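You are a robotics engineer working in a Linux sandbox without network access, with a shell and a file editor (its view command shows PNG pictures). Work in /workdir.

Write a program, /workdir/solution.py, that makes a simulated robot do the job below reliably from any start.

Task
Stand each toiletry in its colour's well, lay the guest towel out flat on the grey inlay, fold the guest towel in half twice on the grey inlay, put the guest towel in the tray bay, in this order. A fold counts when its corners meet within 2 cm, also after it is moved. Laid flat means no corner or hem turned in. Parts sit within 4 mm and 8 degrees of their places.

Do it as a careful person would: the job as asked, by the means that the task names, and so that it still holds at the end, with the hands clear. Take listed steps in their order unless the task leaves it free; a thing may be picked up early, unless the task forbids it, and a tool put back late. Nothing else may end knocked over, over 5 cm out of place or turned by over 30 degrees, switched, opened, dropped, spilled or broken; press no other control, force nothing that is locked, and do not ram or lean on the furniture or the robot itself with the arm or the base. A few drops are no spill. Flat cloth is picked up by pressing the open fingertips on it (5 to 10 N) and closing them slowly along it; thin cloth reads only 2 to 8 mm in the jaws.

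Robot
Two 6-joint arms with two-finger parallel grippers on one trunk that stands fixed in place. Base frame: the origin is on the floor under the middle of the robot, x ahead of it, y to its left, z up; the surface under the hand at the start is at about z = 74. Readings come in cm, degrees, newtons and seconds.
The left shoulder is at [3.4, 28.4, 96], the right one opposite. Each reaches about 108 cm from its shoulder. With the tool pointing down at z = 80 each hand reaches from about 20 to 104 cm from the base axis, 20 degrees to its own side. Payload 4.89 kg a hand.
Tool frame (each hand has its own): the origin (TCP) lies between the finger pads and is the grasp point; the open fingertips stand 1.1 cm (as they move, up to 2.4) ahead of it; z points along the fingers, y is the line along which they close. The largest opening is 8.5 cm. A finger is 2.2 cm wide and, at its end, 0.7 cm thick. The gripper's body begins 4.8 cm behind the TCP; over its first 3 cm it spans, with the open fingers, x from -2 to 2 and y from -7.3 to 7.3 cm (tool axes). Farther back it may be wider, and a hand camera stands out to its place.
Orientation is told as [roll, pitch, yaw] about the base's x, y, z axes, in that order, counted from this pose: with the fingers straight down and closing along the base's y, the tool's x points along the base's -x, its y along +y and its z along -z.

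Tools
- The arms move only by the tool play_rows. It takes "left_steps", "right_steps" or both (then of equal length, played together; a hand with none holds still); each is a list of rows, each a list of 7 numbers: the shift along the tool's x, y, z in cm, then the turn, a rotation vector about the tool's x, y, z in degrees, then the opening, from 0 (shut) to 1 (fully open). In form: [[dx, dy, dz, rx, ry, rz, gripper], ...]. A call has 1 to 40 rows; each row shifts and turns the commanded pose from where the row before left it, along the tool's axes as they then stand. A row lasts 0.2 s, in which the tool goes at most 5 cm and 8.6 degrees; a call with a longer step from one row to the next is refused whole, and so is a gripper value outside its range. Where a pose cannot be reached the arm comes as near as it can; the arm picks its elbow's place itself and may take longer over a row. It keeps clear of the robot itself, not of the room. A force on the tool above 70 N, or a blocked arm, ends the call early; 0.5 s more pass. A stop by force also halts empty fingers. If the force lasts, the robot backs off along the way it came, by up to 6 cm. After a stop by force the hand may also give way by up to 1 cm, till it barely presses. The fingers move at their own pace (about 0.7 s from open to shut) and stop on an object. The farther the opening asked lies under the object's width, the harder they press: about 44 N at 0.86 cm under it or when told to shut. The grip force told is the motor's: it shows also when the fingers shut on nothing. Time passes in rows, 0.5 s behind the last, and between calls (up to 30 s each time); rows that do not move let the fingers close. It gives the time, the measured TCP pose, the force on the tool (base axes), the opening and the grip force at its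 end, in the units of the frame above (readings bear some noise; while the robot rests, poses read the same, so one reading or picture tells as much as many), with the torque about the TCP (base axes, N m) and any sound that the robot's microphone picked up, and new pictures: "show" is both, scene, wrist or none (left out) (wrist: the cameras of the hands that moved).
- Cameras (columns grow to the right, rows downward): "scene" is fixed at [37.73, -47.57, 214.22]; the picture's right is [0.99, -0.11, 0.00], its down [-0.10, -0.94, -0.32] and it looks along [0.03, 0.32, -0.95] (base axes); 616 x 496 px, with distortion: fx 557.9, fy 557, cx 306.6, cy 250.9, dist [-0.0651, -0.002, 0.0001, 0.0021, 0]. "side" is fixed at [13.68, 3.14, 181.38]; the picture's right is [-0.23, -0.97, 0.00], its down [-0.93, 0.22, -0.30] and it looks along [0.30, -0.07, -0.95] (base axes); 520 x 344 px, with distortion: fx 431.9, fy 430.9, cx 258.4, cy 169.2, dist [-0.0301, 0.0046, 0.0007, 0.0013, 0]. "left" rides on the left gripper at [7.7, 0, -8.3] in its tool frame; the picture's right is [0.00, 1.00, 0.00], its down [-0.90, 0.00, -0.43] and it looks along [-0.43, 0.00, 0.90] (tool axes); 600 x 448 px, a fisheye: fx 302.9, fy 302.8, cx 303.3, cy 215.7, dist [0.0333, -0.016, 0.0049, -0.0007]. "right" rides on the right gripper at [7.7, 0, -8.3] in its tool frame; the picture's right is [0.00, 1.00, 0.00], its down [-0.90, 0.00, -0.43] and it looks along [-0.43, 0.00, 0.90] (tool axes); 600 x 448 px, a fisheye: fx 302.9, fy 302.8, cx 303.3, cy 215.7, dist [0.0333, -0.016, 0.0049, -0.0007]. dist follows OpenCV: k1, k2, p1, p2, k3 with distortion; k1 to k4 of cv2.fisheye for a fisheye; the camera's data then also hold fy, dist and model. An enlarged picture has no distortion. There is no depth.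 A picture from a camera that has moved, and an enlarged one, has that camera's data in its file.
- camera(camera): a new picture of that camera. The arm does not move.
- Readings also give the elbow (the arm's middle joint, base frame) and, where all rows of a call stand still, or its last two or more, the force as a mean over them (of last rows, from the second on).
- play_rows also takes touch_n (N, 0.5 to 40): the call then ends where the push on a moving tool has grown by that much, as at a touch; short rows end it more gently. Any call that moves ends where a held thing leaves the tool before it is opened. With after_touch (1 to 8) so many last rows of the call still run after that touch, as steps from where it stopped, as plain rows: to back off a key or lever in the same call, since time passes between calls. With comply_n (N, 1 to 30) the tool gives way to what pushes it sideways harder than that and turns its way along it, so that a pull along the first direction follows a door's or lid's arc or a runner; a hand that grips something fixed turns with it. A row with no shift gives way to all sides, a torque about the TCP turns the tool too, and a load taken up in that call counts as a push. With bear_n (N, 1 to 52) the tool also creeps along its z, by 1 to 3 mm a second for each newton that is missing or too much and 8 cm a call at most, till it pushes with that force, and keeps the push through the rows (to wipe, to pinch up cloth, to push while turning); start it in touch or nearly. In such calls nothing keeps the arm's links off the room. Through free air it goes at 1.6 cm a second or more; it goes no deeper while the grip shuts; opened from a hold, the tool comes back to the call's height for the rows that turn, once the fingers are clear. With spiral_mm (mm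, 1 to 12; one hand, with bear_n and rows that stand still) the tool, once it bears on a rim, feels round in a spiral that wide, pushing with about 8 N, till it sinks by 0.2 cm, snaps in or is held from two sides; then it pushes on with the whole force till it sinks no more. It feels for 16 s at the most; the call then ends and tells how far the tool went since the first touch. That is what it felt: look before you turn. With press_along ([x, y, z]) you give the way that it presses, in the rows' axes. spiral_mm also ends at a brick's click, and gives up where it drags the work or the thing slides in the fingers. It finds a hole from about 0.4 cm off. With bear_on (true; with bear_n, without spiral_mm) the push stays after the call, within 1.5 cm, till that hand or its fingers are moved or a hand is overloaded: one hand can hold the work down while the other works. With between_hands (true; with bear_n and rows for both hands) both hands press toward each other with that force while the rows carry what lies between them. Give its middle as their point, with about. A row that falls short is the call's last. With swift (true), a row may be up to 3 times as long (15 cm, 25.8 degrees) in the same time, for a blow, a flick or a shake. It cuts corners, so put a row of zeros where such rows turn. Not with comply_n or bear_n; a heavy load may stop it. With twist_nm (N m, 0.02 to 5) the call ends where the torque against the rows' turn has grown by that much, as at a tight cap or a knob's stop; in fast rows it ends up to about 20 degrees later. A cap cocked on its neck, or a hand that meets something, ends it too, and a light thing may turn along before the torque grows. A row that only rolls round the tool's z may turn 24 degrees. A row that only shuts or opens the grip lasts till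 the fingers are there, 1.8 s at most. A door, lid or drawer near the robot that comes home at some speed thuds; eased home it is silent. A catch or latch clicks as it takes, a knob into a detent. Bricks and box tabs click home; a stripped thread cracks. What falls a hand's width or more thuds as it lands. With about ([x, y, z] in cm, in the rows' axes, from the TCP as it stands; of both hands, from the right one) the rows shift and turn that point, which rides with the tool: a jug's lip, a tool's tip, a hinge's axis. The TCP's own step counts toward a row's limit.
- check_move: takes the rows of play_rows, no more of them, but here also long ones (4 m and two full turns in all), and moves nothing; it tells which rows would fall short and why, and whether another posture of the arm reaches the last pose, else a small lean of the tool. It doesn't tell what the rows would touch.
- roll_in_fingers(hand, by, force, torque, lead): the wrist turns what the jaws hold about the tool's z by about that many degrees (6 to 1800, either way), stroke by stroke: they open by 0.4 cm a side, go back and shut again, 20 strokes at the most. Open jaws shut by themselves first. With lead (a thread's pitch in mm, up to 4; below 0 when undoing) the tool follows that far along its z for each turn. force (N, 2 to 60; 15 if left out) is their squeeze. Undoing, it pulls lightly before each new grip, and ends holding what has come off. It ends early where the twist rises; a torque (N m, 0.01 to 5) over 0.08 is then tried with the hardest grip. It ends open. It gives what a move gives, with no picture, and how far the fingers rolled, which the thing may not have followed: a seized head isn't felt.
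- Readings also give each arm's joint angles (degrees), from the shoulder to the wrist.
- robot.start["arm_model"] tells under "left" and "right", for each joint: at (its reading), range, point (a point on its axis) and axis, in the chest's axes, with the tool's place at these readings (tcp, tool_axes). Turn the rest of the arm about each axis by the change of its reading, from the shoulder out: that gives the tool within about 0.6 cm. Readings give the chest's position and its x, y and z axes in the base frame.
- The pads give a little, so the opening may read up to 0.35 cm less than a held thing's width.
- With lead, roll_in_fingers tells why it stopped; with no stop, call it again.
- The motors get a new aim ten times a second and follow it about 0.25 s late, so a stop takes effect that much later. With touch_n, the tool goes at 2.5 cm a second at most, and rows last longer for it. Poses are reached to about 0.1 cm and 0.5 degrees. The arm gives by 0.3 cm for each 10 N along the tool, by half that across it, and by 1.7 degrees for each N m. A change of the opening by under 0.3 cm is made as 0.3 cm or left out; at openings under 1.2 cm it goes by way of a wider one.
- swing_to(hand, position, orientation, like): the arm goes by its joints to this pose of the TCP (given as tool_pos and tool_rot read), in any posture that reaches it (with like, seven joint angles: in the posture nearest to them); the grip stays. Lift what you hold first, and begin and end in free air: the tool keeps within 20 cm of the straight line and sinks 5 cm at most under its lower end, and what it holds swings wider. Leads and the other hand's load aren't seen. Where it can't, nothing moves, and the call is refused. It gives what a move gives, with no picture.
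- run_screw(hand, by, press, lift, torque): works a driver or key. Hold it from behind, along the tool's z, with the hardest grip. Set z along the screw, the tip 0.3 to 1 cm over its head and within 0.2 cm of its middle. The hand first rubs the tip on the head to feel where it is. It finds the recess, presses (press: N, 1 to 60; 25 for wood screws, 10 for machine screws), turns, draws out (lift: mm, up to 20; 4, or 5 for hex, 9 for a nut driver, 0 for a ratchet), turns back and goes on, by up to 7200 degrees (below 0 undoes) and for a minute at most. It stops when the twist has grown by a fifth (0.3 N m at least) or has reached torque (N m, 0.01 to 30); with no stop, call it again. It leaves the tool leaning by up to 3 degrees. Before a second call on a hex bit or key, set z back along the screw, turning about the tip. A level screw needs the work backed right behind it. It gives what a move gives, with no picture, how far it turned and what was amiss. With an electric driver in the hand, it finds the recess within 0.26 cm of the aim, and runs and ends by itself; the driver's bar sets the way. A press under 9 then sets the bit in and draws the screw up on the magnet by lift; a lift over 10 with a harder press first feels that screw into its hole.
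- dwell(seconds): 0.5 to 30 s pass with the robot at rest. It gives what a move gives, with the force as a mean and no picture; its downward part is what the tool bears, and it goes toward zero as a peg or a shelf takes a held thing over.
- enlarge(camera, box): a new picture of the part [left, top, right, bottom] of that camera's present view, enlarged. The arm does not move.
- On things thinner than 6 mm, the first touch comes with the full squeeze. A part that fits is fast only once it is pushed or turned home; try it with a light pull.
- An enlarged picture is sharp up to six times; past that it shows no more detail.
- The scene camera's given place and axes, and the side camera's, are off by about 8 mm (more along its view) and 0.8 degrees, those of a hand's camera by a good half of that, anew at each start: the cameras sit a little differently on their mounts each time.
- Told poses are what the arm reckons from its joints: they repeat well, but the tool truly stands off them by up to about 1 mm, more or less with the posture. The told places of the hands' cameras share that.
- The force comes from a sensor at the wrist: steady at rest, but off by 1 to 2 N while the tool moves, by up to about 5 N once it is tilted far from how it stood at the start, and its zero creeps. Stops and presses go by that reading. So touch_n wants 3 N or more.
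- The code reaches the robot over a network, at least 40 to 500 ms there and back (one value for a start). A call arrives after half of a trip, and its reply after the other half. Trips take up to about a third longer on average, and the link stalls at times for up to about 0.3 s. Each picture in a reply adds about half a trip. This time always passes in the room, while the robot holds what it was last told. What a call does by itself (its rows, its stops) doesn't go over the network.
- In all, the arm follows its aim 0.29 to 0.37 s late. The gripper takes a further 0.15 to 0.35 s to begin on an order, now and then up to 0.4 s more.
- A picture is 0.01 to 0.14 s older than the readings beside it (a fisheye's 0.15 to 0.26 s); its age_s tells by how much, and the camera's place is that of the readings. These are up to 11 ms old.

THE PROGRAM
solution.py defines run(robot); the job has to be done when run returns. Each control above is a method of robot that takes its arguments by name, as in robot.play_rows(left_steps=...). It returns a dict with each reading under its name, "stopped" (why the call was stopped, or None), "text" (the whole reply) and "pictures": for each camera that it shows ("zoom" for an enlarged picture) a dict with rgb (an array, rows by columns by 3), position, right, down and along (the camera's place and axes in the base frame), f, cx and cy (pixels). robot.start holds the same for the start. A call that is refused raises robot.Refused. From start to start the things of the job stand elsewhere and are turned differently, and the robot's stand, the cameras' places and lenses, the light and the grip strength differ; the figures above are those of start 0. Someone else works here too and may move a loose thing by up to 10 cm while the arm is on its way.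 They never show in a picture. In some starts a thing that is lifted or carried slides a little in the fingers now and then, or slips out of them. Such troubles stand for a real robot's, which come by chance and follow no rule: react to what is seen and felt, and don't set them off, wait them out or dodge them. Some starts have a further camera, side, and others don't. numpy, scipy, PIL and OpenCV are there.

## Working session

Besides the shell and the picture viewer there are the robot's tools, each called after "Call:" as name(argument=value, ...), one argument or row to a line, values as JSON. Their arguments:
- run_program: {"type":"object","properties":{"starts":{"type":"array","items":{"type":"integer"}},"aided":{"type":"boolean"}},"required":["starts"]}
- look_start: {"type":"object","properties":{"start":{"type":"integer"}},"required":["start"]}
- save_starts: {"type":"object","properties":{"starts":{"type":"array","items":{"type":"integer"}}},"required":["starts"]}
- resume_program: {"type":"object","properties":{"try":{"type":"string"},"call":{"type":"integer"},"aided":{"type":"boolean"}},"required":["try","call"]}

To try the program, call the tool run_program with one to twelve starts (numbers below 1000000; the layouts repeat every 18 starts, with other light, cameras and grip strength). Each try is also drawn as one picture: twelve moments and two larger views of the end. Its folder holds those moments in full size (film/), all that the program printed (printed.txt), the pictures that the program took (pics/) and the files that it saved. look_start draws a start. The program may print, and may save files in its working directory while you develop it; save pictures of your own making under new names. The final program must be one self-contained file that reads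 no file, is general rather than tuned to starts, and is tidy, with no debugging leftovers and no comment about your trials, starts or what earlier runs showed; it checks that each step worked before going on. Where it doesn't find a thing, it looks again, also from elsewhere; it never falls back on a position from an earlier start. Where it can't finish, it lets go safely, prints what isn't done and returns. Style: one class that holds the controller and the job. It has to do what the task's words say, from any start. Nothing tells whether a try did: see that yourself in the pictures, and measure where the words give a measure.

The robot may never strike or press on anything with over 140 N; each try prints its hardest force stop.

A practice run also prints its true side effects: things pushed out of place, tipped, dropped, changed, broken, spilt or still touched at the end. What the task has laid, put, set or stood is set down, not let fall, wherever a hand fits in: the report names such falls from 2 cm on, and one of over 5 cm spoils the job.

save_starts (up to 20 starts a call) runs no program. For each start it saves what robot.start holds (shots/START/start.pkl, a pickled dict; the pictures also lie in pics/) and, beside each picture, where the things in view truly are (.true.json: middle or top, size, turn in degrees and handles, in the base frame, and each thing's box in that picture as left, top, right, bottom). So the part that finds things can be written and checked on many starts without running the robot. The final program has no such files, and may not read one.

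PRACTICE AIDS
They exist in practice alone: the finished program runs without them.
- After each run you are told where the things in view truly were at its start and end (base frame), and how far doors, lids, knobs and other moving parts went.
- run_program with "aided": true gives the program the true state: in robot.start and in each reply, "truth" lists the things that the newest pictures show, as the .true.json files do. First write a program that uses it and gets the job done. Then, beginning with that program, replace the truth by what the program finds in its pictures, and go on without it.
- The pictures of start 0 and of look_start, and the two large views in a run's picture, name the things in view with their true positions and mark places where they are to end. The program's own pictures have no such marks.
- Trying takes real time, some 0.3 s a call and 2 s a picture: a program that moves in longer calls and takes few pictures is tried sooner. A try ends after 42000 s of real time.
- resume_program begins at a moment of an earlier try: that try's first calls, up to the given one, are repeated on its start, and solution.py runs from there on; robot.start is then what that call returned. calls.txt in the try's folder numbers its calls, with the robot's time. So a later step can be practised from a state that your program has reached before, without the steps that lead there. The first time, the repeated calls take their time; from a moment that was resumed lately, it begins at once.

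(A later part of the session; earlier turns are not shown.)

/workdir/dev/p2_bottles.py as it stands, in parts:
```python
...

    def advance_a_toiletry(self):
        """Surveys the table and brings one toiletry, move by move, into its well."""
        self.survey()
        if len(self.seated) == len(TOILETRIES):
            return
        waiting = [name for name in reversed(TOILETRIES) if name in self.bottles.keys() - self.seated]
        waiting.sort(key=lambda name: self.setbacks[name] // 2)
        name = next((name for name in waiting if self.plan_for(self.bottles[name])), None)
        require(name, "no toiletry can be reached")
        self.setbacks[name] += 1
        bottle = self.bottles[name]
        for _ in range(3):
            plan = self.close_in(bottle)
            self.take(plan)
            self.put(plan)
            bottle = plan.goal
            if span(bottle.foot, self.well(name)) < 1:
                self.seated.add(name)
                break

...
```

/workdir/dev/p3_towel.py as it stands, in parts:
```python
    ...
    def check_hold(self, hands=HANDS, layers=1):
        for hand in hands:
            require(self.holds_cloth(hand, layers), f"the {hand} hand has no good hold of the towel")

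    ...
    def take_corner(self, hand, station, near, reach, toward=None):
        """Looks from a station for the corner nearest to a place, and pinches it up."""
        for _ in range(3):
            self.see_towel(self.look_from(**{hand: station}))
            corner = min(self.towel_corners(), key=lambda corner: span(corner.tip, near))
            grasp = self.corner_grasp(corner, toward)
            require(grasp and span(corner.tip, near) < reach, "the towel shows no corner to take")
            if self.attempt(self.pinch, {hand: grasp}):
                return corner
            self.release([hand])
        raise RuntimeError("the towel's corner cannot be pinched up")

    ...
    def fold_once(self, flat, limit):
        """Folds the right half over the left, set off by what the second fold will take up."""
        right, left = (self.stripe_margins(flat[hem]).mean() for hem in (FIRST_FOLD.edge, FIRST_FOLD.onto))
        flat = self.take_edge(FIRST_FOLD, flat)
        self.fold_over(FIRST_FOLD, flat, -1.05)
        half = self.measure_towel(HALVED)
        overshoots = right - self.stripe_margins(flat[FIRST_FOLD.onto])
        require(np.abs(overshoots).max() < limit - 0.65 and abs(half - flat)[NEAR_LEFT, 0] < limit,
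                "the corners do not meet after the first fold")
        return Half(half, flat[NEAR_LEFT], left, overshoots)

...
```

Call:
run_program(
  starts=[40,41,42,43,44,45,46,47,48,49,50,51],
  aided=true,
)

```text
start 40: the program ran to its end; ended at 2370 s after 925 calls; force stops 0; side effects: none; picture: runs/044_start40/film.png
truly, at the start (base frame, cm): bath oil flask middle [48.4, 32.6, 78.7], turned 136.0 degrees; mouthwash flask middle [66.8, 18.4, 75.6], turned -2.0 degrees; hand cream flask middle [39.4, 30.8, 78.3], turned -172.0 degrees; bath salts jar middle [51.1, 25.3, 77.7], turned 112.0 degrees; sun lotion flask middle [56.3, 39.3, 75.2], turned -2.0 degrees; lip balm pot middle [44.1, 21.2, 75.5], turned -3.0 degrees; guest towel middle [55.7, 8.8, 76.2], its own corners [[51.8, 8.4, 74.3], [64.9, 1.2, 74.3], [66.8, 14.6, 74.3], [39.9, 9.5, 74.3]], 26% lying open; grey inlay top [56.0, -1.0, 74.0], turned -90.0 degrees; tray bay top [55.0, -38.1, 74.6], turned -90.0 degrees; bath tray middle [55.0, -41.5, 75.1], turned -90.0 degrees; work board middle [53.6, 29.9, 74.4], turned -93.0 degrees; letter box door of flat 7 middle [66.2, -64.6, 100.7], turned to 0.0 degrees (shut 0.0, open 88.0); letter box door of flat 8 middle [39.2, -64.6, 100.7], turned to 0.0 degrees (shut 0.0, open 88.0); letter flap of flat 8 middle [39.2, -64.6, 104.0], turned to -0.0 degrees (shut 0.0, open 80.0)
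truly, at the end (base frame, cm): bath oil flask middle [67.1, -50.3, 78.4], turned 15.0 degrees; mouthwash flask middle [62.3, -50.2, 78.1], turned -57.0 degrees; hand cream flask middle [57.2, -50.0, 78.0], turned 97.0 degrees; bath salts jar middle [52.2, -50.0, 77.4], turned 22.0 degrees; sun lotion flask middle [47.3, -49.9, 78.2], turned 86.0 degrees; lip balm pot middle [42.6, -49.8, 77.0], turned -43.0 degrees; guest towel middle [54.9, -38.4, 75.9], its own corners [[66.2, -32.9, 76.6], [65.3, -31.7, 76.1], [65.6, -31.9, 75.6], [66.3, -32.2, 74.9]], 25% lying open; grey inlay top [56.0, -1.0, 74.0], turned -90.0 degrees; tray bay top [55.0, -38.1, 74.6], turned -91.0 degrees; work board middle [53.6, 29.9, 74.4], turned -93.0 degrees; bath tray middle [54.9, -41.6, 75.1], turned -91.0 degrees; letter box lock of flat 7 middle [56.2, -66.0, 99.0], turned to 0.0 degrees (shut 0.0, open 90.0); letter box door of flat 8 middle [39.2, -64.6, 100.7], turned to 0.0 degrees (shut 0.0, open 88.0); letter flap of flat 8 middle [39.2, -64.6, 104.0], turned to -0.0 degrees (shut 0.0, open 80.0); letter box door of flat 7 middle [66.2, -64.6, 100.7], turned to 0.0 degrees (shut 0.0, open 88.0); letter flap of flat 7 middle [66.2, -64.6, 104.0], turned to -0.0 degrees (shut 0.0, open 80.0)
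truly, parts that move: letter box door of flat 7 turns from 0 (shut) to 88 (open) degrees: 0 at the start, 0 to 0 on the way, 0 at the end; letter box door of flat 8 turns from 0 (shut) to 88 (open) degrees: 0 at the start, 0 to 0 on the way, 0 at the end; letter flap of flat 8 turns from 0 (shut) to 80 (open) degrees: -0 at the start, -0 to -0 on the way, -0 at the end; letter box door of flat 6 turns from 0 (shut) to 88 (open) degrees: 0 at the start, 0 to 0 on the way, 0 at the end; letter flap of flat 6 turns from 0 (shut) to 80 (open) degrees: -0 at the start, -0 to -0 on the way, -0 at the end; letter box lock of flat 8 turns from 0 (shut) to 90 (open) degrees: 0 at the start, 0 to 0 on the way, 0 at the end; letter box lock of flat 7 turns from 0 (shut) to 90 (open) degrees: 0 at the start, 0 to 0 on the way, 0 at the end; letter box lock of flat 6 turns from 0 (shut) to 90 (open) degrees: 0 at the start, 0 to 0 on the way, 0 at the end
[] fails 6 real 7989

start 41: the program ran to its end; ended at 2197 s after 915 calls; force stops 0; side effects: none; picture: runs/044_start41/film.png
truly, at the start (base frame, cm): bath oil flask middle [36.8, 24.6, 75.4], turned 94.0 degrees; mouthwash flask middle [68.2, 23.3, 78.4], turned -86.0 degrees; hand cream flask middle [63.0, 35.0, 75.3], turned 3.0 degrees; bath salts jar middle [70.2, 29.3, 77.7], turned 92.0 degrees; sun lotion flask middle [58.6, 15.8, 75.2], turned 13.0 degrees; lip balm pot middle [47.5, 29.2, 77.3], turned -16.0 degrees; guest towel middle [61.9, -3.5, 76.2], its own corners [[58.0, -3.9, 74.3], [71.1, -11.1, 74.3], [73.1, 2.1, 74.3], [46.1, -3.0, 74.3]], 26% lying open; grey inlay top [56.0, -6.0, 74.0], turned -90.0 degrees; tray bay top [55.0, -43.1, 74.6], turned -90.0 degrees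; work board middle [55.6, 24.9, 74.4], turned -86.0 degrees; bath tray middle [55.0, -46.5, 75.1], turned -90.0 degrees; letter flap of flat 7 middle [66.2, -69.6, 104.0], turned to -0.0 degrees (shut 0.0, open 80.0); letter box lock of flat 7 middle [56.2, -71.0, 99.0], turned to 0.0 degrees (shut 0.0, open 90.0); letter box door of flat 7 middle [66.2, -69.6, 100.7], turned to 0.0 degrees (shut 0.0, open 88.0); letter box door of flat 5 middle [66.2, -69.6, 113.2], turned to 0.0 degrees (shut 0.0, open 88.0); letter flap of flat 8 middle [39.2, -69.6, 104.0], turned to -0.0 degrees (shut 0.0, open 80.0)
truly, at the end (base frame, cm): bath oil flask middle [67.4, -55.1, 78.4], turned -49.0 degrees; mouthwash flask middle [62.4, -55.1, 78.1], turned 168.0 degrees; hand cream flask middle [57.5, -55.1, 78.0], turned 26.0 degrees; bath salts jar middle [52.7, -55.1, 77.4], turned 47.0 degrees; sun lotion flask middle [47.8, -55.1, 78.2], turned -16.0 degrees; lip balm pot middle [42.8, -55.1, 77.0], turned -61.0 degrees; guest towel middle [55.1, -43.2, 75.8], its own corners [[64.6, -36.0, 76.7], [64.4, -34.9, 75.9], [65.5, -35.5, 75.7], [65.7, -35.8, 75.1]], 26% lying open; grey inlay top [56.0, -6.0, 74.0], turned -90.0 degrees; tray bay top [55.0, -43.1, 74.6], turned -90.0 degrees; work board middle [55.6, 24.9, 74.4], turned -86.0 degrees; bath tray middle [55.0, -46.5, 75.1], turned -90.0 degrees; letter box door of flat 7 middle [66.2, -69.6, 100.7], turned to 0.0 degrees (shut 0.0, open 88.0); letter flap of flat 7 middle [66.2, -69.6, 104.0], turned to -0.0 degrees (shut 0.0, open 80.0); letter box lock of flat 7 middle [56.2, -71.0, 99.0], turned to 0.0 degrees (shut 0.0, open 90.0); letter box door of flat 5 middle [66.2, -69.6, 113.2], turned to 0.0 degrees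 (shut 0.0, open 88.0)
truly, parts that move: letter flap of flat 7 turns from 0 (shut) to 80 (open) degrees: -0 at the start, -0 to -0 on the way, -0 at the end; letter box lock of flat 7 turns from 0 (shut) to 90 (open) degrees: 0 at the start, 0 to 0 on the way, 0 at the end; letter box door of flat 7 turns from 0 (shut) to 88 (open) degrees: 0 at the start, 0 to 0 on the way, 0 at the end; letter box door of flat 5 turns from 0 (shut) to 88 (open) degrees: 0 at the start, 0 to 0 on the way, 0 at the end; letter flap of flat 8 turns from 0 (shut) to 80 (open) degrees: -0 at the start, -0 to -0 on the way, -0 at the end; letter box door of flat 8 turns from 0 (shut) to 88 (open) degrees: 0 at the start, 0 to 0 on the way, 0 at the end; letter box door of flat 6 turns from 0 (shut) to 88 (open) degrees: 0 at the start, 0 to 0 on the way, 0 at the end; letter flap of flat 6 turns from 0 (shut) to 80 (open) degrees: -0 at the start, -0 to -0 on the way, -0 at the end
[] fails 6 real 8019

start 42: the program ran to its end; ended at 2059 s after 908 calls; force stops 0; side effects: none; picture: runs/044_start42/film.png
truly, at the start (base frame, cm): bath oil flask middle [60.7, 41.7, 78.7], turned -131.0 degrees; mouthwash flask middle [74.7, 35.2, 78.4], turned -53.0 degrees; hand cream flask middle [56.3, 34.9, 78.3], turned 32.0 degrees; bath salts jar middle [67.2, 30.2, 77.7], turned 6.0 degrees; sun lotion flask middle [51.2, 35.8, 78.5], turned -8.0 degrees; lip balm pot middle [47.1, 37.7, 77.3], turned 87.0 degrees; guest towel middle [67.1, 5.2, 76.3], its own corners [[63.0, 4.8, 74.3], [74.7, -4.0, 74.3], [78.5, 9.2, 74.3], [52.8, 7.7, 74.3]], 26% lying open; grey inlay top [61.0, 4.0, 74.0], turned -90.0 degrees; tray bay top [60.0, -33.1, 74.6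], turned -90.0 degrees; work board middle [60.3, 36.4, 74.4], turned -107.0 degrees; bath tray middle [60.0, -36.5, 75.1], turned -90.0 degrees
truly, at the end (base frame, cm): bath oil flask middle [72.4, -45.1, 78.4], turned 91.0 degrees; mouthwash flask middle [67.3, -45.1, 78.1], turned -128.0 degrees; hand cream flask middle [62.5, -45.1, 78.0], turned -43.0 degrees; bath salts jar middle [57.7, -45.1, 77.4], turned -65.0 degrees; sun lotion flask middle [52.7, -45.1, 78.2], turned -113.0 degrees; lip balm pot middle [47.9, -45.1, 77.0], turned -16.0 degrees; guest towel middle [60.0, -33.3, 75.8], its own corners [[70.5, -26.7, 76.8], [70.2, -25.5, 76.1], [70.3, -25.7, 75.6], [70.2, -25.9, 75.0]], 26% lying open; grey inlay top [61.0, 4.0, 74.0], turned -90.0 degrees; tray bay top [60.0, -33.2, 74.6], turned -90.0 degrees; work board middle [60.3, 36.4, 74.4], turned -107.0 degrees; bath tray middle [60.0, -36.6, 75.1], turned -90.0 degrees; letter box door of flat 5 middle [71.2, -59.6, 113.2], turned to 0.0 degrees (shut 0.0, open 88.0); letter flap of flat 5 middle [71.2, -59.6, 116.5], turned to -0.0 degrees (shut 0.0, open 80.0); letter box lock of flat 5 middle [61.2, -61.0, 111.5], turned to 0.0 degrees (shut 0.0, open 90.0)
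truly, parts that move: letter box door of flat 8 turns from 0 (shut) to 88 (open) degrees: 0 at the start, 0 to 0 on the way, 0 at the end; letter flap of flat 8 turns from 0 (shut) to 80 (open) degrees: -0 at the start, -0 to -0 on the way, -0 at the end; letter box lock of flat 5 turns from 0 (shut) to 90 (open) degrees: 0 at the start, 0 to 0 on the way, 0 at the end; letter box door of flat 6 turns from 0 (shut) to 88 (open) degrees: 0 at the start, 0 to 0 on the way, 0 at the end; letter box door of flat 5 turns from 0 (shut) to 88 (open) degrees: 0 at the start, 0 to 0 on the way, 0 at the end; letter box door of flat 7 turns from 0 (shut) to 88 (open) degrees: 0 at the start, 0 to 0 on the way, 0 at the end; letter flap of flat 5 turns from 0 (shut) to 80 (open) degrees: -0 at the start, -0 to -0 on the way, -0 at the end; letter box lock of flat 7 turns from 0 (shut) to 90 (open) degrees: 0 at the start, 0 to 0 on the way, 0 at the end
[] fails 9 real 7629

start 43: the program ran to its end; ended at 3984 s after 1817 calls; force stops 1, the hardest at 73 N; side effects: none; picture: runs/044_start43/film.png
truly, at the start (base frame, cm): bath oil flask middle [58.3, 28.8, 78.7], turned 75.0 degrees; mouthwash flask middle [70.1, 34.3, 78.4], turned 103.0 degrees; hand cream flask middle [37.8, 25.7, 75.3], turned 96.0 degrees; bath salts jar middle [70.5, 25.0, 77.7], turned -80.0 degrees; sun lotion flask middle [61.1, 23.5, 78.5], turned -70.0 degrees; lip balm pot middle [45.0, 35.0, 75.5], turned -174.0 degrees; guest towel middle [61.9, 4.5, 76.3], its own corners [[57.8, 4.7, 74.3], [69.3, -4.7, 74.3], [73.8, 8.1, 74.3], [46.2, 7.2, 74.3]], 26% lying open; grey inlay top [56.0, -1.0, 74.0], turned -90.0 degrees; tray bay top [55.0, -38.1,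 74.6], turned -90.0 degrees; work board middle [56.1, 28.0, 74.4], turned -84.0 degrees; bath tray middle [55.0, -41.5, 75.1], turned -90.0 degrees
truly, at the end (base frame, cm): bath oil flask middle [60.9, -49.1, 78.4], turned -61.0 degrees; mouthwash flask middle [56.3, -47.8, 78.1], turned -33.0 degrees; hand cream flask middle [51.6, -46.4, 78.0], turned -13.0 degrees; bath salts jar middle [46.9, -44.9, 77.4], turned 174.0 degrees; sun lotion flask middle [42.2, -43.6, 78.2], turned -160.0 degrees; lip balm pot middle [37.5, -42.1, 77.0], turned -143.0 degrees; guest towel middle [52.0, -34.9, 75.8], its own corners [[64.1, -31.9, 74.9], [63.8, -30.6, 75.7], [64.1, -31.3, 76.3], [64.1, -31.0, 77.3]], 25% lying open; grey inlay top [56.0, -1.0, 74.0], turned -90.0 degrees; tray bay top [52.6, -34.2, 74.6], turned -107.0 degrees; bath tray middle [51.7, -37.5, 75.1], turned -107.0 degrees; work board middle [56.1, 28.0, 74.4], turned -84.0 degrees; letter box lock of flat 7 middle [56.2, -66.0, 99.0], turned to 0.0 degrees (shut 0.0, open 90.0); letter box door of flat 8 middle [39.2, -64.6, 100.7], turned to 0.0 degrees (shut 0.0, open 88.0); letter box door of flat 7 middle [66.2, -64.6, 100.7], turned to 0.0 degrees (shut 0.0, open 88.0); letter flap of flat 7 middle [66.2, -64.6, 104.0], turned to -0.0 degrees (shut 0.0, open 80.0)
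truly, parts that move: letter box door of flat 7 turns from 0 (shut) to 88 (open) degrees: 0 at the start, 0 to 0 on the way, 0 at the end; letter box door of flat 8 turns from 0 (shut) to 88 (open) degrees: 0 at the start, 0 to 0 on the way, 0 at the end; letter box lock of flat 7 turns from 0 (shut) to 90 (open) degrees: 0 at the start, 0 to 0 on the way, 0 at the end; letter flap of flat 7 turns from 0 (shut) to 80 (open) degrees: -0 at the start, -0 to -0 on the way, -0 at the end
['the green toiletry in its well', 'the yellow toiletry in its well'] fails 51 real 12307

start 44: the program ran to its end; ended at 2300 s after 1064 calls; force stops 0; side effects: none; picture: runs/044_start44/film.png
truly, at the start (base frame, cm): bath oil flask middle [48.4, 30.8, 78.7], turned -147.0 degrees; mouthwash flask middle [35.2, 22.9, 75.6], turned -64.0 degrees; hand cream flask middle [52.1, 25.6, 78.3], turned 118.0 degrees; bath salts jar middle [69.7, 35.8, 77.7], turned 45.0 degrees; sun lotion flask middle [42.4, 35.7, 78.5], turned -117.0 degrees; lip balm pot middle [57.9, 33.4, 77.3], turned -45.0 degrees; guest towel middle [60.2, 1.9, 76.3], its own corners [[56.2, 1.1, 74.3], [69.5, -5.1, 74.3], [69.2, 5.7, 74.3], [44.4, 1.1, 74.3]], 27% lying open; grey inlay top [56.0, -1.0, 74.0], turned -90.0 degrees; tray bay top [55.0, -38.1, 74.6], turned -90.0 degrees; work board middle [55.0, 30.5, 74.4], turned -90.0 degrees; bath tray middle [55.0, -41.5, 75.1], turned -90.0 degrees; letter flap of flat 7 middle [66.2, -64.6, 104.0], turned to -0.0 degrees (shut 0.0, open 80.0); letter box door of flat 7 middle [66.2, -64.6, 100.7], turned to 0.0 degrees (shut 0.0, open 88.0); letter box door of flat 5 middle [66.2, -64.6, 113.2], turned to 0.0 degrees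 (shut 0.0, open 88.0); letter flap of flat 5 middle [66.2, -64.6, 116.5], turned to -0.0 degrees (shut 0.0, open 80.0); letter box lock of flat 7 middle [56.2, -66.0, 99.0], turned to 0.0 degrees (shut 0.0, open 90.0)
truly, at the end (base frame, cm): bath oil flask middle [67.2, -50.3, 78.4], turned 94.0 degrees; mouthwash flask middle [62.5, -50.3, 78.1], turned -154.0 degrees; hand cream flask middle [57.6, -50.2, 78.0], turned 26.0 degrees; bath salts jar middle [52.6, -50.1, 77.4], turned -90.0 degrees; sun lotion flask middle [47.8, -50.0, 78.2], turned -133.0 degrees; lip balm pot middle [42.9, -50.0, 77.0], turned -150.0 degrees; guest towel middle [60.3, 0.7, 75.0], its own corners [[64.3, 0.1, 75.5], [39.6, 16.2, 74.3], [69.0, 19.7, 74.3], [68.5, -20.1, 74.3]], 56% lying open; grey inlay top [56.0, -1.0, 74.0], turned -90.0 degrees; tray bay top [55.2, -38.2, 74.6], turned -91.0 degrees; work board middle [55.1, 30.5, 74.4], turned -90.0 degrees; bath tray middle [55.2, -41.7, 75.1], turned -91.0 degrees; letter box door of flat 8 middle [39.2, -64.6, 100.7], turned to 0.0 degrees (shut 0.0, open 88.0); letter flap of flat 8 middle [39.2, -64.6, 104.0], turned to -0.0 degrees (shut 0.0, open 80.0); letter box door of flat 6 middle [39.2, -64.6, 113.2], turned to 0.0 degrees (shut 0.0, open 88.0); letter box lock of flat 7 middle [56.2, -66.0, 99.0], turned to 0.0 degrees (shut 0.0, open 90.0); letter flap of flat 6 middle [39.2, -64.6, 116.5], turned to -0.0 degrees (shut 0.0, open 80.0)
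truly, parts that move: letter flap of flat 7 turns from 0 (shut) to 80 (open) degrees: -0 at the start, -0 to -0 on the way, -0 at the end; letter box door of flat 7 turns from 0 (shut) to 88 (open) degrees: 0 at the start, 0 to 0 on the way, 0 at the end; letter box door of flat 5 turns from 0 (shut) to 88 (open) degrees: 0 at the start, 0 to 0 on the way, 0 at the end; letter flap of flat 5 turns from 0 (shut) to 80 (open) degrees: -0 at the start, -0 to -0 on the way, -0 at the end; letter box lock of flat 7 turns from 0 (shut) to 90 (open) degrees: 0 at the start, 0 to 0 on the way, 0 at the end; letter box door of flat 8 turns from 0 (shut) to 88 (open) degrees: 0 at the start, 0 to 0 on the way, 0 at the end; letter flap of flat 8 turns from 0 (shut) to 80 (open) degrees: -0 at the start, -0 to -0 on the way, -0 at the end; letter box lock of flat 5 turns from 0 (shut) to 90 (open) degrees: 0 at the start, 0 to 0 on the way, 0 at the end
4, in lay_out
    h.lays += 1; assert not h.extra or time.time() - h.t0 < LIMIT + 900; Housekeeper.lay_out(h, c)
                        ^^^^^^^^^^^^^^^^^^^^^^^^^^^^^^^^^^^^^^^^^^^^^^^
AssertionError

None fails 7 real 8499

start 45: the program ran to its end; ended at 3303 s after 1440 calls; force stops 0; side effects: none; picture: runs/044_start45/film.png
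truly, at the start (base frame, cm): bath oil flask middle [53.2, 35.2, 78.7], turned -39.0 degrees; mouthwash flask middle [45.3, 32.6, 78.4], turned 102.0 degrees; hand cream flask middle [60.8, 34.1, 78.3], turned -69.0 degrees; bath salts jar middle [60.3, 19.1, 75.8], turned -5.0 degrees; sun lotion flask middle [41.4, 27.0, 78.5], turned -125.0 degrees; lip balm pot middle [49.9, 25.7, 77.3], turned -22.0 degrees; guest towel middle [58.4, -3.2, 76.3], its own corners [[54.3, -3.3, 74.4], [66.2, -12.3, 74.3], [69.7, 1.4, 74.3], [42.6, -1.8, 74.3]], 26% lying open; grey inlay top [56.0, -1.0, 74.0], turned -90.0 degrees; tray bay top [55.0, -38.1, 74.6], turned -90.0 degrees; work board middle [53.0, 29.8, 74.4], turned -88.0 degrees; bath tray middle [55.0, -41.5, 75.1], turned -90.0 degrees; letter box door of flat 7 middle [66.2, -64.6, 100.7], turned to 0.0 degrees (shut 0.0, open 88.0); letter box door of flat 8 middle [39.2, -64.6, 100.7], turned to 0.0 degrees (shut 0.0, open 88.0)
truly, at the end (base frame, cm): bath oil flask middle [67.4, -50.1, 78.4], turned 172.0 degrees; mouthwash flask middle [62.5, -50.1, 78.1], turned 12.0 degrees; hand cream flask middle [57.5, -50.0, 78.0], turned 170.0 degrees; bath salts jar middle [52.7, -50.0, 77.4], turned 11.0 degrees; sun lotion flask middle [47.7, -50.0, 78.2], turned 160.0 degrees; lip balm pot middle [42.7, -50.0, 77.0], turned -126.0 degrees; guest towel middle [54.7, -38.6, 76.0], its own corners [[65.1, -31.6, 74.9], [64.3, -30.9, 75.2], [64.1, -31.5, 76.2], [65.0, -31.3, 77.3]], 25% lying open; grey inlay top [56.0, -1.0, 74.0], turned -90.0 degrees; tray bay top [55.0, -38.1, 74.6], turned -90.0 degrees; work board middle [53.7, 29.6, 74.4], turned -88.0 degrees; bath tray middle [55.0, -41.5, 75.1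], turned -90.0 degrees; letter box lock of flat 7 middle [56.2, -66.0, 99.0], turned to 0.0 degrees (shut 0.0, open 90.0); letter box door of flat 8 middle [39.2, -64.6, 100.7], turned to 0.0 degrees (shut 0.0, open 88.0); letter box door of flat 7 middle [66.2, -64.6, 100.7], turned to 0.0 degrees (shut 0.0, open 88.0); letter flap of flat 7 middle [66.2, -64.6, 104.0], turned to -0.0 degrees (shut 0.0, open 80.0)
truly, parts that move: letter box door of flat 7 turns from 0 (shut) to 88 (open) degrees: 0 at the start, 0 to 0 on the way, 0 at the end; letter box door of flat 8 turns from 0 (shut) to 88 (open) degrees: 0 at the start, 0 to 0 on the way, 0 at the end; letter box lock of flat 7 turns from 0 (shut) to 90 (open) degrees: 0 at the start, 0 to 0 on the way, 0 at the end; letter flap of flat 7 turns from 0 (shut) to 80 (open) degrees: -0 at the start, -0 to -0 on the way, -0 at the end
[] fails 18 real 12554

start 46: the program ran to its end; ended at 3554 s after 1522 calls; force stops 0; side effects: none; picture: runs/044_start46/film.png
truly, at the start (base frame, cm): bath oil flask middle [39.2, 23.8, 77.8], turned 52.0 degrees; mouthwash flask middle [69.6, 28.4, 78.4], turned -93.0 degrees; hand cream flask middle [60.9, 40.9, 75.3], turned -4.0 degrees; bath salts jar middle [68.9, 34.5, 77.7], turned -36.0 degrees; sun lotion flask middle [62.3, 33.4, 78.5], turned 111.0 degrees; lip balm pot middle [46.6, 24.8, 76.4], turned 54.0 degrees; guest towel middle [50.7, -1.1, 76.4], its own corners [[46.6, -1.6, 74.3], [60.2, -7.7, 74.3], [58.3, 5.3, 74.3], [34.9, -1.5, 74.3]], 25% lying open; grey inlay top [56.0, -1.0, 74.0], turned -90.0 degrees; tray bay top [55.0, -38.1, 74.6], turned -90.0 degrees; work board middle [57.3, 31.5, 74.4],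 turned -93.0 degrees; bath tray middle [55.0, -41.5, 75.1], turned -90.0 degrees; letter box door of flat 7 middle [66.2, -64.6, 100.7], turned to 0.0 degrees (shut 0.0, open 88.0); letter flap of flat 7 middle [66.2, -64.6, 104.0], turned to -0.0 degrees (shut 0.0, open 80.0); letter box door of flat 6 middle [39.2, -64.6, 113.2], turned to 0.0 degrees (shut 0.0, open 88.0)
truly, at the end (base frame, cm): bath oil flask middle [64.2, -48.8, 78.4], turned -62.0 degrees; mouthwash flask middle [59.3, -48.0, 78.1], turned -147.0 degrees; hand cream flask middle [54.4, -47.3, 78.0], turned 42.0 degrees; bath salts jar middle [49.6, -46.6, 77.4], turned -177.0 degrees; sun lotion flask middle [44.8, -45.8, 78.2], turned 14.0 degrees; lip balm pot middle [39.9, -45.0, 77.0], turned -23.0 degrees; guest towel middle [53.6, -35.0, 75.8], its own corners [[64.8, -29.1, 75.4], [65.3, -29.8, 74.9], [64.8, -30.2, 76.9], [65.0, -29.0, 76.2]], 25% lying open; grey inlay top [56.0, -1.0, 74.0], turned -90.0 degrees; tray bay top [53.9, -35.1, 74.6], turned -99.0 degrees; work board middle [57.2, 31.5, 74.4], turned -93.0 degrees; bath tray middle [53.4, -38.6, 75.1], turned -99.0 degrees; letter box lock of flat 7 middle [56.2, -66.0, 99.0], turned to 0.0 degrees (shut 0.0, open 90.0); letter box door of flat 8 middle [39.2, -64.6, 100.7], turned to 0.0 degrees (shut 0.0, open 88.0); letter box door of flat 7 middle [66.2, -64.6, 100.7], turned to 0.0 degrees (shut 0.0, open 88.0); letter flap of flat 7 middle [66.2, -64.6, 104.0], turned to -0.0 degrees (shut 0.0, open 80.0); letter box door of flat 6 middle [39.2, -64.6, 113.2], turned to 0.0 degrees (shut 0.0, open 88.0)
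truly, parts that move: letter box door of flat 7 turns from 0 (shut) to 88 (open) degrees: 0 at the start, 0 to 0 on the way, 0 at the end; letter flap of flat 7 turns from 0 (shut) to 80 (open) degrees: -0 at the start, -0 to -0 on the way, -0 at the end; letter box door of flat 6 turns from 0 (shut) to 88 (open) degrees: 0 at the start, 0 to 0 on the way, 0 at the end; letter box lock of flat 7 turns from 0 (shut) to 90 (open) degrees: 0 at the start, 0 to 0 on the way, 0 at the end; letter box door of flat 8 turns from 0 (shut) to 88 (open) degrees: 0 at the start, 0 to 0 on the way, 0 at the end
['the green toiletry in its well'] fails 52 real 10464

start 47: the program ran to its end; ended at 3200 s after 1447 calls; force stops 0; side effects: none; picture: runs/044_start47/film.png
truly, at the start (base frame, cm): bath oil flask middle [59.4, 16.1, 75.4], turned -5.0 degrees; mouthwash flask middle [55.5, 30.5, 78.4], turned 100.0 degrees; hand cream flask middle [50.8, 16.5, 75.3], turned 0.0 degrees; bath salts jar middle [66.3, 28.8, 77.7], turned -54.0 degrees; sun lotion flask middle [47.6, 27.6, 78.5], turned 155.0 degrees; lip balm pot middle [45.6, 15.9, 75.5], turned -179.0 degrees; guest towel middle [64.5, 0.3, 76.4], its own corners [[60.4, 0.3, 74.3], [72.1, -9.0, 74.3], [73.5, 3.2, 74.3], [48.8, 2.8, 74.3]], 27% lying open; grey inlay top [56.0, -6.0, 74.0], turned -90.0 degrees; tray bay top [55.0, -43.1, 74.6], turned -90.0 degrees; work board middle [55.0, 25.5, 74.4], turned -90.0 degrees; bath tray middle [55.0, -46.5, 75.1], turned -90.0 degrees
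truly, at the end (base frame, cm): bath oil flask middle [67.4, -55.1, 78.4], turned -42.0 degrees; mouthwash flask middle [62.4, -55.0, 78.1], turned 70.0 degrees; hand cream flask middle [57.5, -55.0, 78.0], turned 78.0 degrees; bath salts jar middle [52.6, -54.9, 77.4], turned -99.0 degrees; sun lotion flask middle [47.7, -55.0, 78.2], turned 126.0 degrees; lip balm pot middle [42.8, -54.9, 77.0], turned -169.0 degrees; guest towel middle [55.6, -43.4, 75.9], its own corners [[66.7, -37.6, 74.9], [65.5, -36.4, 75.4], [66.6, -37.0, 76.1], [66.6, -37.1, 77.4]], 24% lying open; grey inlay top [56.0, -6.0, 74.0], turned -90.0 degrees; tray bay top [55.2, -43.0, 74.6], turned -91.0 degrees; work board middle [55.0, 25.5, 74.4], turned -90.0 degrees; bath tray middle [55.2, -46.4, 75.1], turned -91.0 degrees; letter box lock of flat 7 middle [56.2, -71.0, 99.0], turned to 0.0 degrees (shut 0.0, open 90.0); letter box door of flat 8 middle [39.2, -69.6, 100.7], turned to 0.0 degrees (shut 0.0, open 88.0); letter box door of flat 7 middle [66.2, -69.6, 100.7], turned to 0.0 degrees (shut 0.0, open 88.0); letter flap of flat 7 middle [66.2, -69.6, 104.0], turned to -0.0 degrees (shut 0.0, open 80.0); letter box lock of flat 8 middle [29.2, -71.0, 99.0], turned to 0.0 degrees (shut 0.0, open 90.0)
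truly, parts that move: letter box door of flat 8 turns from 0 (shut) to 88 (open) degrees: 0 at the start, 0 to 0 on the way, 0 at the end; letter box door of flat 7 turns from 0 (shut) to 88 (open) degrees: 0 at the start, 0 to 0 on the way, 0 at the end; letter box lock of flat 8 turns from 0 (shut) to 90 (open) degrees: 0 at the start, 0 to 0 on the way, 0 at the end; letter box lock of flat 7 turns from 0 (shut) to 90 (open) degrees: 0 at the start, 0 to 0 on the way, 0 at the end; letter flap of flat 7 turns from 0 (shut) to 80 (open) degrees: -0 at the start, -0 to -0 on the way, -0 at the end
[] fails 14 real 11747

start 48: the program ran to its end; ended at 3979 s after 1773 calls; force stops 0; side effects: none; picture: runs/044_start48/film.png
truly, at the start (base frame, cm): bath oil flask middle [66.5, 25.1, 78.7], turned -90.0 degrees; mouthwash flask middle [51.7, 21.4, 78.4], turned -152.0 degrees; hand cream flask middle [59.8, 16.6, 75.3], turned -180.0 degrees; bath salts jar middle [63.5, 30.2, 77.7], turned -176.0 degrees; sun lotion flask middle [79.5, 31.4, 75.2], turned -93.0 degrees; lip balm pot middle [48.6, 30.3, 77.3], turned -82.0 degrees; guest towel middle [57.5, -6.3, 76.4], its own corners [[53.6, -6.6, 74.3], [66.1, -13.9, 74.3], [69.0, -1.7, 74.3], [41.6, -5.1, 74.3]], 26% lying open; grey inlay top [61.0, -6.0, 74.0], turned -90.0 degrees; tray bay top [60.0, -43.1, 74.6], turned -90.0 degrees; work board middle [60.0, 25.5, 74.4], turned -90.0 degrees; bath tray middle [60.0, -46.5, 75.1], turned -90.0 degrees; letter box lock of flat 7 middle [61.2, -71.0, 99.0], turned to 0.0 degrees (shut 0.0, open 90.0); letter box door of flat 7 middle [71.2, -69.6, 100.7], turned to 0.0 degrees (shut 0.0, open 88.0); letter box door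 of flat 8 middle [44.2, -69.6, 100.7], turned to 0.0 degrees (shut 0.0, open 88.0); letter box lock of flat 5 middle [61.2, -71.0, 111.5], turned to 0.0 degrees (shut 0.0, open 90.0); letter flap of flat 7 middle [71.2, -69.6, 104.0], turned to -0.0 degrees (shut 0.0, open 80.0)
truly, at the end (base frame, cm): bath oil flask middle [72.5, -55.1, 78.4], turned 166.0 degrees; mouthwash flask middle [67.6, -55.1, 78.1], turned 145.0 degrees; hand cream flask middle [62.7, -55.1, 78.0], turned -166.0 degrees; bath salts jar middle [57.7, -55.2, 77.4], turned 71.0 degrees; sun lotion flask middle [52.7, -55.1, 78.2], turned -41.0 degrees; lip balm pot middle [47.9, -55.2, 77.0], turned 158.0 degrees; guest towel middle [60.2, -43.9, 75.9], its own corners [[70.4, -36.2, 76.0], [70.1, -36.0, 77.5], [70.1, -37.3, 74.9], [69.7, -36.1, 75.5]], 25% lying open; grey inlay top [61.0, -6.0, 74.0], turned -90.0 degrees; tray bay top [60.1, -43.2, 74.6], turned -90.0 degrees; work board middle [60.0, 25.5, 74.4], turned -90.0 degrees; bath tray middle [60.1, -46.6, 75.1], turned -90.0 degrees; letter box lock of flat 7 middle [61.2, -71.0, 99.0], turned to 0.0 degrees (shut 0.0, open 90.0); letter box door of flat 8 middle [44.2, -69.6, 100.7], turned to 0.0 degrees (shut 0.0, open 88.0); letter flap of flat 8 middle [44.2, -69.6, 104.0], turned to -0.0 degrees (shut 0.0, open 80.0); letter box door of flat 7 middle [71.2, -69.6, 100.7], turned to 0.0 degrees (shut 0.0, open 88.0); letter flap of flat 7 middle [71.2, -69.6, 104.0], turned to -0.0 degrees (shut 0.0, open 80.0)
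truly, parts that move: letter box lock of flat 7 turns from 0 (shut) to 90 (open) degrees: 0 at the start, 0 to 0 on the way, 0 at the end; letter box door of flat 7 turns from 0 (shut) to 88 (open) degrees: 0 at the start, 0 to 0 on the way, 0 at the end; letter box door of flat 8 turns from 0 (shut) to 88 (open) degrees: 0 at the start, 0 to 0 on the way, 0 at the end; letter box lock of flat 5 turns from 0 (shut) to 90 (open) degrees: 0 at the start, 0 to 0 on the way, 0 at the end; letter flap of flat 7 turns from 0 (shut) to 80 (open) degrees: -0 at the start, -0 to -0 on the way, -0 at the end; letter flap of flat 8 turns from 0 (shut) to 80 (open) degrees: -0 at the start, -0 to -0 on the way, -0 at the end; letter box door of flat 6 turns from 0 (shut) to 88 (open) degrees: 0 at the start, 0 to 0 on the way, 0 at the end; letter box door of flat 5 turns from 0 (shut) to 88 (open) degrees: 0 at the start, 0 to 0 on the way, 0 at the end
[] fails 19 real 14520

start 49: the program ran to its end; ended at 2739 s after 1240 calls; force stops 0; side effects: none; picture: runs/044_start49/film.png
truly, at the start (base frame, cm): bath oil flask middle [44.8, 36.2, 75.4], turned -175.0 degrees; mouthwash flask middle [51.9, 22.7, 78.4], turned -85.0 degrees; hand cream flask middle [51.2, 32.5, 77.4], turned 152.0 degrees; bath salts jar middle [67.0, 30.7, 77.7], turned -124.0 degrees; sun lotion flask middle [43.4, 22.7, 78.5], turned -84.0 degrees; lip balm pot middle [47.1, 15.4, 75.5], turned 1.0 degrees; guest towel middle [53.7, 1.0, 76.3], its own corners [[49.7, 0.7, 74.3], [62.3, -6.8, 74.3], [65.1, 6.3, 74.3], [38.0, 1.9, 74.3]], 26% lying open; grey inlay top [56.0, -6.0, 74.0], turned -90.0 degrees; tray bay top [55.0, -43.1, 74.6], turned -90.0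 degrees; work board middle [53.7, 25.7, 74.4], turned -86.0 degrees; bath tray middle [55.0, -46.5, 75.1], turned -90.0 degrees; letter box door of flat 7 middle [66.2, -69.6, 100.7], turned to 0.0 degrees (shut 0.0, open 88.0); letter flap of flat 7 middle [66.2, -69.6, 104.0], turned to -0.0 degrees (shut 0.0, open 80.0); letter box door of flat 5 middle [66.2, -69.6, 113.2], turned to 0.0 degrees (shut 0.0, open 88.0); letter box lock of flat 7 middle [56.2, -71.0, 99.0], turned to 0.0 degrees (shut 0.0, open 90.0)
truly, at the end (base frame, cm): bath oil flask middle [67.6, -55.2, 78.4], turned 154.0 degrees; mouthwash flask middle [62.7, -55.2, 78.1], turned -175.0 degrees; hand cream flask middle [57.8, -55.2, 78.0], turned 138.0 degrees; bath salts jar middle [52.7, -55.1, 77.4], turned -154.0 degrees; sun lotion flask middle [48.0, -55.2, 78.2], turned -143.0 degrees; lip balm pot middle [43.0, -55.1, 77.0], turned -21.0 degrees; guest towel middle [55.1, -43.4, 75.9], its own corners [[66.3, -37.0, 74.9], [65.6, -36.6, 75.4], [65.6, -36.4, 76.1], [65.9, -37.1, 76.6]], 25% lying open; grey inlay top [56.0, -6.0, 74.0], turned -90.0 degrees; tray bay top [55.2, -43.2, 74.6], turned -90.0 degrees; work board middle [53.8, 25.7, 74.4], turned -86.0 degrees; bath tray middle [55.2, -46.7, 75.1], turned -90.0 degrees; letter box lock of flat 7 middle [56.2, -71.0, 99.0], turned to 0.0 degrees (shut 0.0, open 90.0); letter box door of flat 8 middle [39.2, -69.6, 100.7], turned to 0.0 degrees (shut 0.0, open 88.0); letter flap of flat 8 middle [39.2, -69.6, 104.0], turned to -0.0 degrees (shut 0.0, open 80.0); letter box door of flat 7 middle [66.2, -69.6, 100.7], turned to 0.0 degrees (shut 0.0, open 88.0); letter flap of flat 7 middle [66.2, -69.6, 104.0], turned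 to -0.0 degrees (shut 0.0, open 80.0)
truly, parts that move: letter box door of flat 7 turns from 0 (shut) to 88 (open) degrees: 0 at the start, 0 to 0 on the way, 0 at the end; letter flap of flat 7 turns from 0 (shut) to 80 (open) degrees: -0 at the start, -0 to -0 on the way, -0 at the end; letter box door of flat 5 turns from 0 (shut) to 88 (open) degrees: 0 at the start, 0 to 0 on the way, 0 at the end; letter box lock of flat 7 turns from 0 (shut) to 90 (open) degrees: 0 at the start, 0 to 0 on the way, 0 at the end; letter box door of flat 8 turns from 0 (shut) to 88 (open) degrees: 0 at the start, 0 to 0 on the way, 0 at the end; letter flap of flat 8 turns from 0 (shut) to 80 (open) degrees: -0 at the start, -0 to -0 on the way, -0 at the end; letter box door of flat 6 turns from 0 (shut) to 88 (open) degrees: 0 at the start, 0 to 0 on the way, 0 at the end
[] fails 12 real 10194

start 50: the program ran to its end; ended at 60 s after 44 calls; force stops 0; side effects: none; picture: runs/044_start50/film.png
truly, at the start (base frame, cm): bath oil flask middle [41.2, 34.3, 78.7], turned 163.0 degrees; mouthwash flask middle [70.8, 19.2, 75.6], turned 7.0 degrees; hand cream flask middle [47.6, 34.4, 78.3], turned -76.0 degrees; bath salts jar middle [58.1, 34.9, 77.7], turned 0.0 degrees; sun lotion flask middle [54.1, 27.2, 78.5], turned -11.0 degrees; lip balm pot middle [43.2, 27.1, 77.3], turned 103.0 degrees; guest towel middle [57.4, 9.4, 76.3], its own corners [[53.4, 8.6, 74.3], [66.7, 2.4, 74.3], [66.3, 13.2, 74.3], [41.6, 8.6, 74.3]], 27% lying open; grey inlay top [56.0, -1.0, 74.0], turned -90.0 degrees; tray bay top [55.0, -38.1, 74.6], turned -90.0 degrees; work board middle [55.3, 31.8, 74.4], turned -92.0 degrees; bath tray middle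 [55.0, -41.5, 75.1], turned -90.0 degrees
truly, at the end (base frame, cm): bath oil flask middle [41.2, 34.3, 78.7], turned 163.0 degrees; mouthwash flask middle [70.8, 19.2, 75.6], turned 7.0 degrees; hand cream flask middle [47.6, 34.4, 78.3], turned -76.0 degrees; bath salts jar middle [58.1, 34.9, 77.7], turned 0.0 degrees; sun lotion flask middle [54.1, 27.2, 78.5], turned -11.0 degrees; lip balm pot middle [43.2, 27.1, 77.3], turned 103.0 degrees; guest towel middle [57.4, 9.4, 76.3], its own corners [[53.4, 8.6, 74.3], [66.7, 2.4, 74.3], [66.3, 13.2, 74.3], [41.6, 8.6, 74.3]], 27% lying open; grey inlay top [56.0, -1.0, 74.0], turned -90.0 degrees; tray bay top [55.0, -38.1, 74.6], turned -90.0 degrees; work board middle [55.3, 31.8, 74.4], turned -92.0 degrees; bath tray middle [55.0, -41.5, 75.1], turned -90.0 degrees; letter box door of flat 8 middle [39.2, -64.6, 100.7], turned to 0.0 degrees (shut 0.0, open 88.0); letter box door of flat 6 middle [39.2, -64.6, 113.2], turned to 0.0 degrees (shut 0.0, open 88.0)
truly, parts that move: letter box door of flat 8 turns from 0 (shut) to 88 (open) degrees: 0 at the start, 0 to 0 on the way, 0 at the end; letter box door of flat 6 turns from 0 (shut) to 88 (open) degrees: 0 at the start, 0 to 0 on the way, 0 at the end
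DGE - 2 < x.min() and x.max() < 32 and self.tray[1] < y.min() and y.max() < 33
                                                          ~~~~~~~~~^^^
TypeError: 'NoneType' object is not subscriptable

None fails 3 real 78

start 51: the program ran to its end; ended at 6694 s after 3410 calls; force stops 0; side effects: none; picture: runs/044_start51/film.png
truly, at the start (base frame, cm): bath oil flask middle [51.4, 32.5, 78.7], turned 138.0 degrees; mouthwash flask middle [80.4, 21.9, 75.6], turned 80.0 degrees; hand cream flask middle [58.1, 23.4, 78.3], turned 123.0 degrees; bath salts jar middle [68.0, 36.0, 75.8], turned 166.0 degrees; sun lotion flask middle [59.3, 32.5, 78.5], turned -13.0 degrees; lip balm pot middle [47.4, 27.6, 77.3], turned -84.0 degrees; guest towel middle [58.0, 0.7, 76.3], its own corners [[53.9, 0.1, 74.3], [67.1, -6.5, 74.3], [66.8, 4.1, 74.3], [42.0, 0.6, 74.3]], 27% lying open; grey inlay top [61.0, -6.0, 74.0], turned -90.0 degrees; tray bay top [60.0, -43.1, 74.6], turned -90.0 degrees; bath tray middle [60.0, -46.5, 75.1], turned -90.0 degrees; work board middle [61.4, 27.1, 74.4], turned -101.0 degrees; letter box lock of flat 7 middle [61.2, -71.0, 99.0], turned to 0.0 degrees (shut 0.0, open 90.0); letter box door of flat 7 middle [71.2, -69.6, 100.7], turned to 0.0 degrees (shut 0.0, open 88.0); letter flap of flat 7 middle [71.2, -69.6, 104.0], turned to -0.0 degrees (shut 0.0, open 80.0)
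truly, at the end (base frame, cm): bath oil flask middle [72.4, -55.0, 78.4], turned -42.0 degrees; mouthwash flask middle [67.3, -55.1, 78.1], turned -131.0 degrees; hand cream flask middle [62.5, -55.0, 78.0], turned 34.0 degrees; bath salts jar middle [57.5, -55.0, 77.4], turned 139.0 degrees; sun lotion flask middle [52.6, -55.0, 78.2], turned -163.0 degrees; lip balm pot middle [47.8, -55.0, 77.0], turned 177.0 degrees; guest towel middle [59.3, -6.0, 74.3], its own corners [[44.7, -28.2, 74.3], [44.6, 16.3, 74.3], [74.2, 16.4, 74.9], [73.6, -28.0, 75.8]], 100% lying open; grey inlay top [61.0, -6.0, 74.0], turned -90.0 degrees; tray bay top [60.0, -43.1, 74.6], turned -90.0 degrees; work board middle [61.4, 27.1, 74.4], turned -101.0 degrees; bath tray middle [60.0, -46.5, 75.1], turned -90.0 degrees; letter box lock of flat 7 middle [61.2, -71.0, 99.0], turned to 0.0 degrees (shut 0.0, open 90.0); letter box door of flat 8 middle [44.2, -69.6, 100.7], turned to 0.0 degrees (shut 0.0, open 88.0); letter box door of flat 7 middle [71.2, -69.6, 100.7], turned to 0.0 degrees (shut 0.0, open 88.0); letter flap of flat 7 middle [71.2, -69.6, 104.0], turned to -0.0 degrees (shut 0.0, open 80.0)
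truly, parts that move: letter box lock of flat 7 turns from 0 (shut) to 90 (open) degrees: 0 at the start, 0 to 0 on the way, 0 at the end; letter box door of flat 7 turns from 0 (shut) to 88 (open) degrees: 0 at the start, 0 to 0 on the way, 0 at the end; letter flap of flat 7 turns from 0 (shut) to 80 (open) degrees: -0 at the start, -0 to -0 on the way, -0 at the end; letter box door of flat 8 turns from 0 (shut) to 88 (open) degrees: 0 at the start, 0 to 0 on the way, 0 at the end; letter flap of flat 8 turns from 0 (shut) to 80 (open) degrees: -0 at the start, -0 to -0 on the way, -0 at the end
['the towel, folded twice, in the bay'] fails 15 real 22549
```

```bash
cd /workdir/dev
for s in 40 41 42 43 44 45 46 47 48 49 50 51; do echo -n "$s: "; grep -E "^[a-z_]+: |^WORK" ../runs/044_start$s/log.txt | sed -E 's/the //g; s/towel//g; s/advance_a_toiletry/adv/; s/see_to_//; s/corners do not meet after//; s/has no good hold of/lost/; s/shows no corner to take/nocorner/; s/lay_out/lay/; s/ +/ /g' | cut -c1-46 | uniq -c | sed -E 's/^ *1 //; s/^ *//' | tr '\n' ';'; echo; done
```

```text
40: : first fold;2 lay: nocorner;3 : first fold;WORK [] 2369.9;
41: lay: stopped in row 17 (left hand): held thing;WORK [] 1071.9;lay: is not in sight;4 lay: nocorner;
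42: 2 lay: nocorner;: first fold;lay: nocorner;WORK [] 1251.8;pinch: left hand lost ;lay: nocorner;lay: is not in sight;2 lay: nocorner;
43: 3 lay: nocorner;: first fold;lay: 's opposite corners were not found;: first fold;2 lay: nocorner;lay: stopped in row 31 (left hand): held thing;lay: stopped in row 1 (right hand): held thing;: corners have parted on way to bay;2 lay: nocorner;3 pinch: left hand lost ;: 's edge cannot be pinched up;3 pinch: left hand lost ;: does not lie square on inlay;adv: yellow toiletry is not where it was;adv: green toiletry is not where it was;4 adv: yellow toiletry is not where it was;3 adv: green toiletry is not where it was;10 adv: yellow toiletry is not where it was;adv: green toiletry is not where it was;adv: yellow toiletry is not where it was;adv: green toiletry is not where it was;8 adv: yellow toiletry is not where it was;WORK ['green toiletry in its well', 'yellow to;
44: : first fold;lay: nocorner;2 : first fold;WORK [] 1473.8;lay: nocorner;2 lay: is not in sight;
45: : first fold;3 pinch: right hand lost ;lay: 's corner cannot be pinched up;lay: nocorner;: first fold;lay: nocorner;3 : first fold;lay: nocorner;: does not lie square in bay;2 lay: nocorner;: first fold;lay: nocorner;lay: is not in sight;WORK [] 3302.9;
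46: 2 adv: pink toiletry does not enter its well;3 pinch: left hand lost ;: 's edge cannot be pinched up;: first fold;lay: stopped in row 4 (right hand): held thing;lay: nocorner;lay: left hand lost ;lay: stopped in row 7 (left hand): held thing ;lay: nocorner;: does not lie square in bay;3 lay: nocorner;3 pinch: left hand lost ;: 's edge cannot be pinched up;pinch: left hand lost ;: does not lie square on inlay;adv: no toiletry can be reached;adv: yellow toiletry is not where it was;2 adv: no toiletry can be reached;adv: green toiletry is not where it was;adv: yellow toiletry is not where it was;5 adv: no toiletry can be reached;adv: yellow toiletry is not where it was;adv: no toiletry can be reached;adv: green toiletry is not where it was;2 adv: no toiletry can be reached;adv: yellow toiletry is not where it was;adv: no toiletry can be reached;adv: yellow toiletry is not where it was;adv: no toiletry can be reached;adv: yellow toiletry is not where it was;4 adv: no toiletry can be reached;adv: green toiletry is not where it was;adv: no toiletry can be reached;2 adv: yellow toiletry is not where it was;adv: no toiletry can be reached;WORK ['green toiletry in its well'] 3554.1;
47: : first fold;lay: is not in sight;: second fold;lay: is not in sight;lay: stopped in row 4 (right hand): held thing;lay: nocorner;2 : first fold;lay: is not in sight;: second fold;lay: nocorner;: first fold;2 lay: nocorner;WORK [] 3199.7;
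48: 2 adv: stopped in row 6 (left hand): held thing ;: first fold;: second fold;pinch: right hand lost ;2 lay: nocorner;: does not lie square in bay;2 lay: nocorner;: first fold;3 lay: nocorner;: first fold;2 lay: nocorner;: first fold;lay: nocorner;WORK [] 3978.9;
49: adv: green toiletry is not where it was;: does not lie square on inlay;: first fold;2 lay: nocorner;2 : first fold;2 lay: nocorner;: does not lie square on inlay;2 lay: nocorner;WORK [] 2739.2;
50: 3 calibrate: inlay is not clear;WORK ['everything, as inlay was not found'] 48;
51: adv: purple toiletry is not where it was;adv: stopped in row 9 (right hand): held thing;: does not come to lie flat;lay: nocorner;: does not come to lie flat;2 lay: nocorner;3 : does not come to lie flat;lay: nocorner;4 : does not come to lie flat;WORK [', folded twice, in bay'] 6694.0;
```

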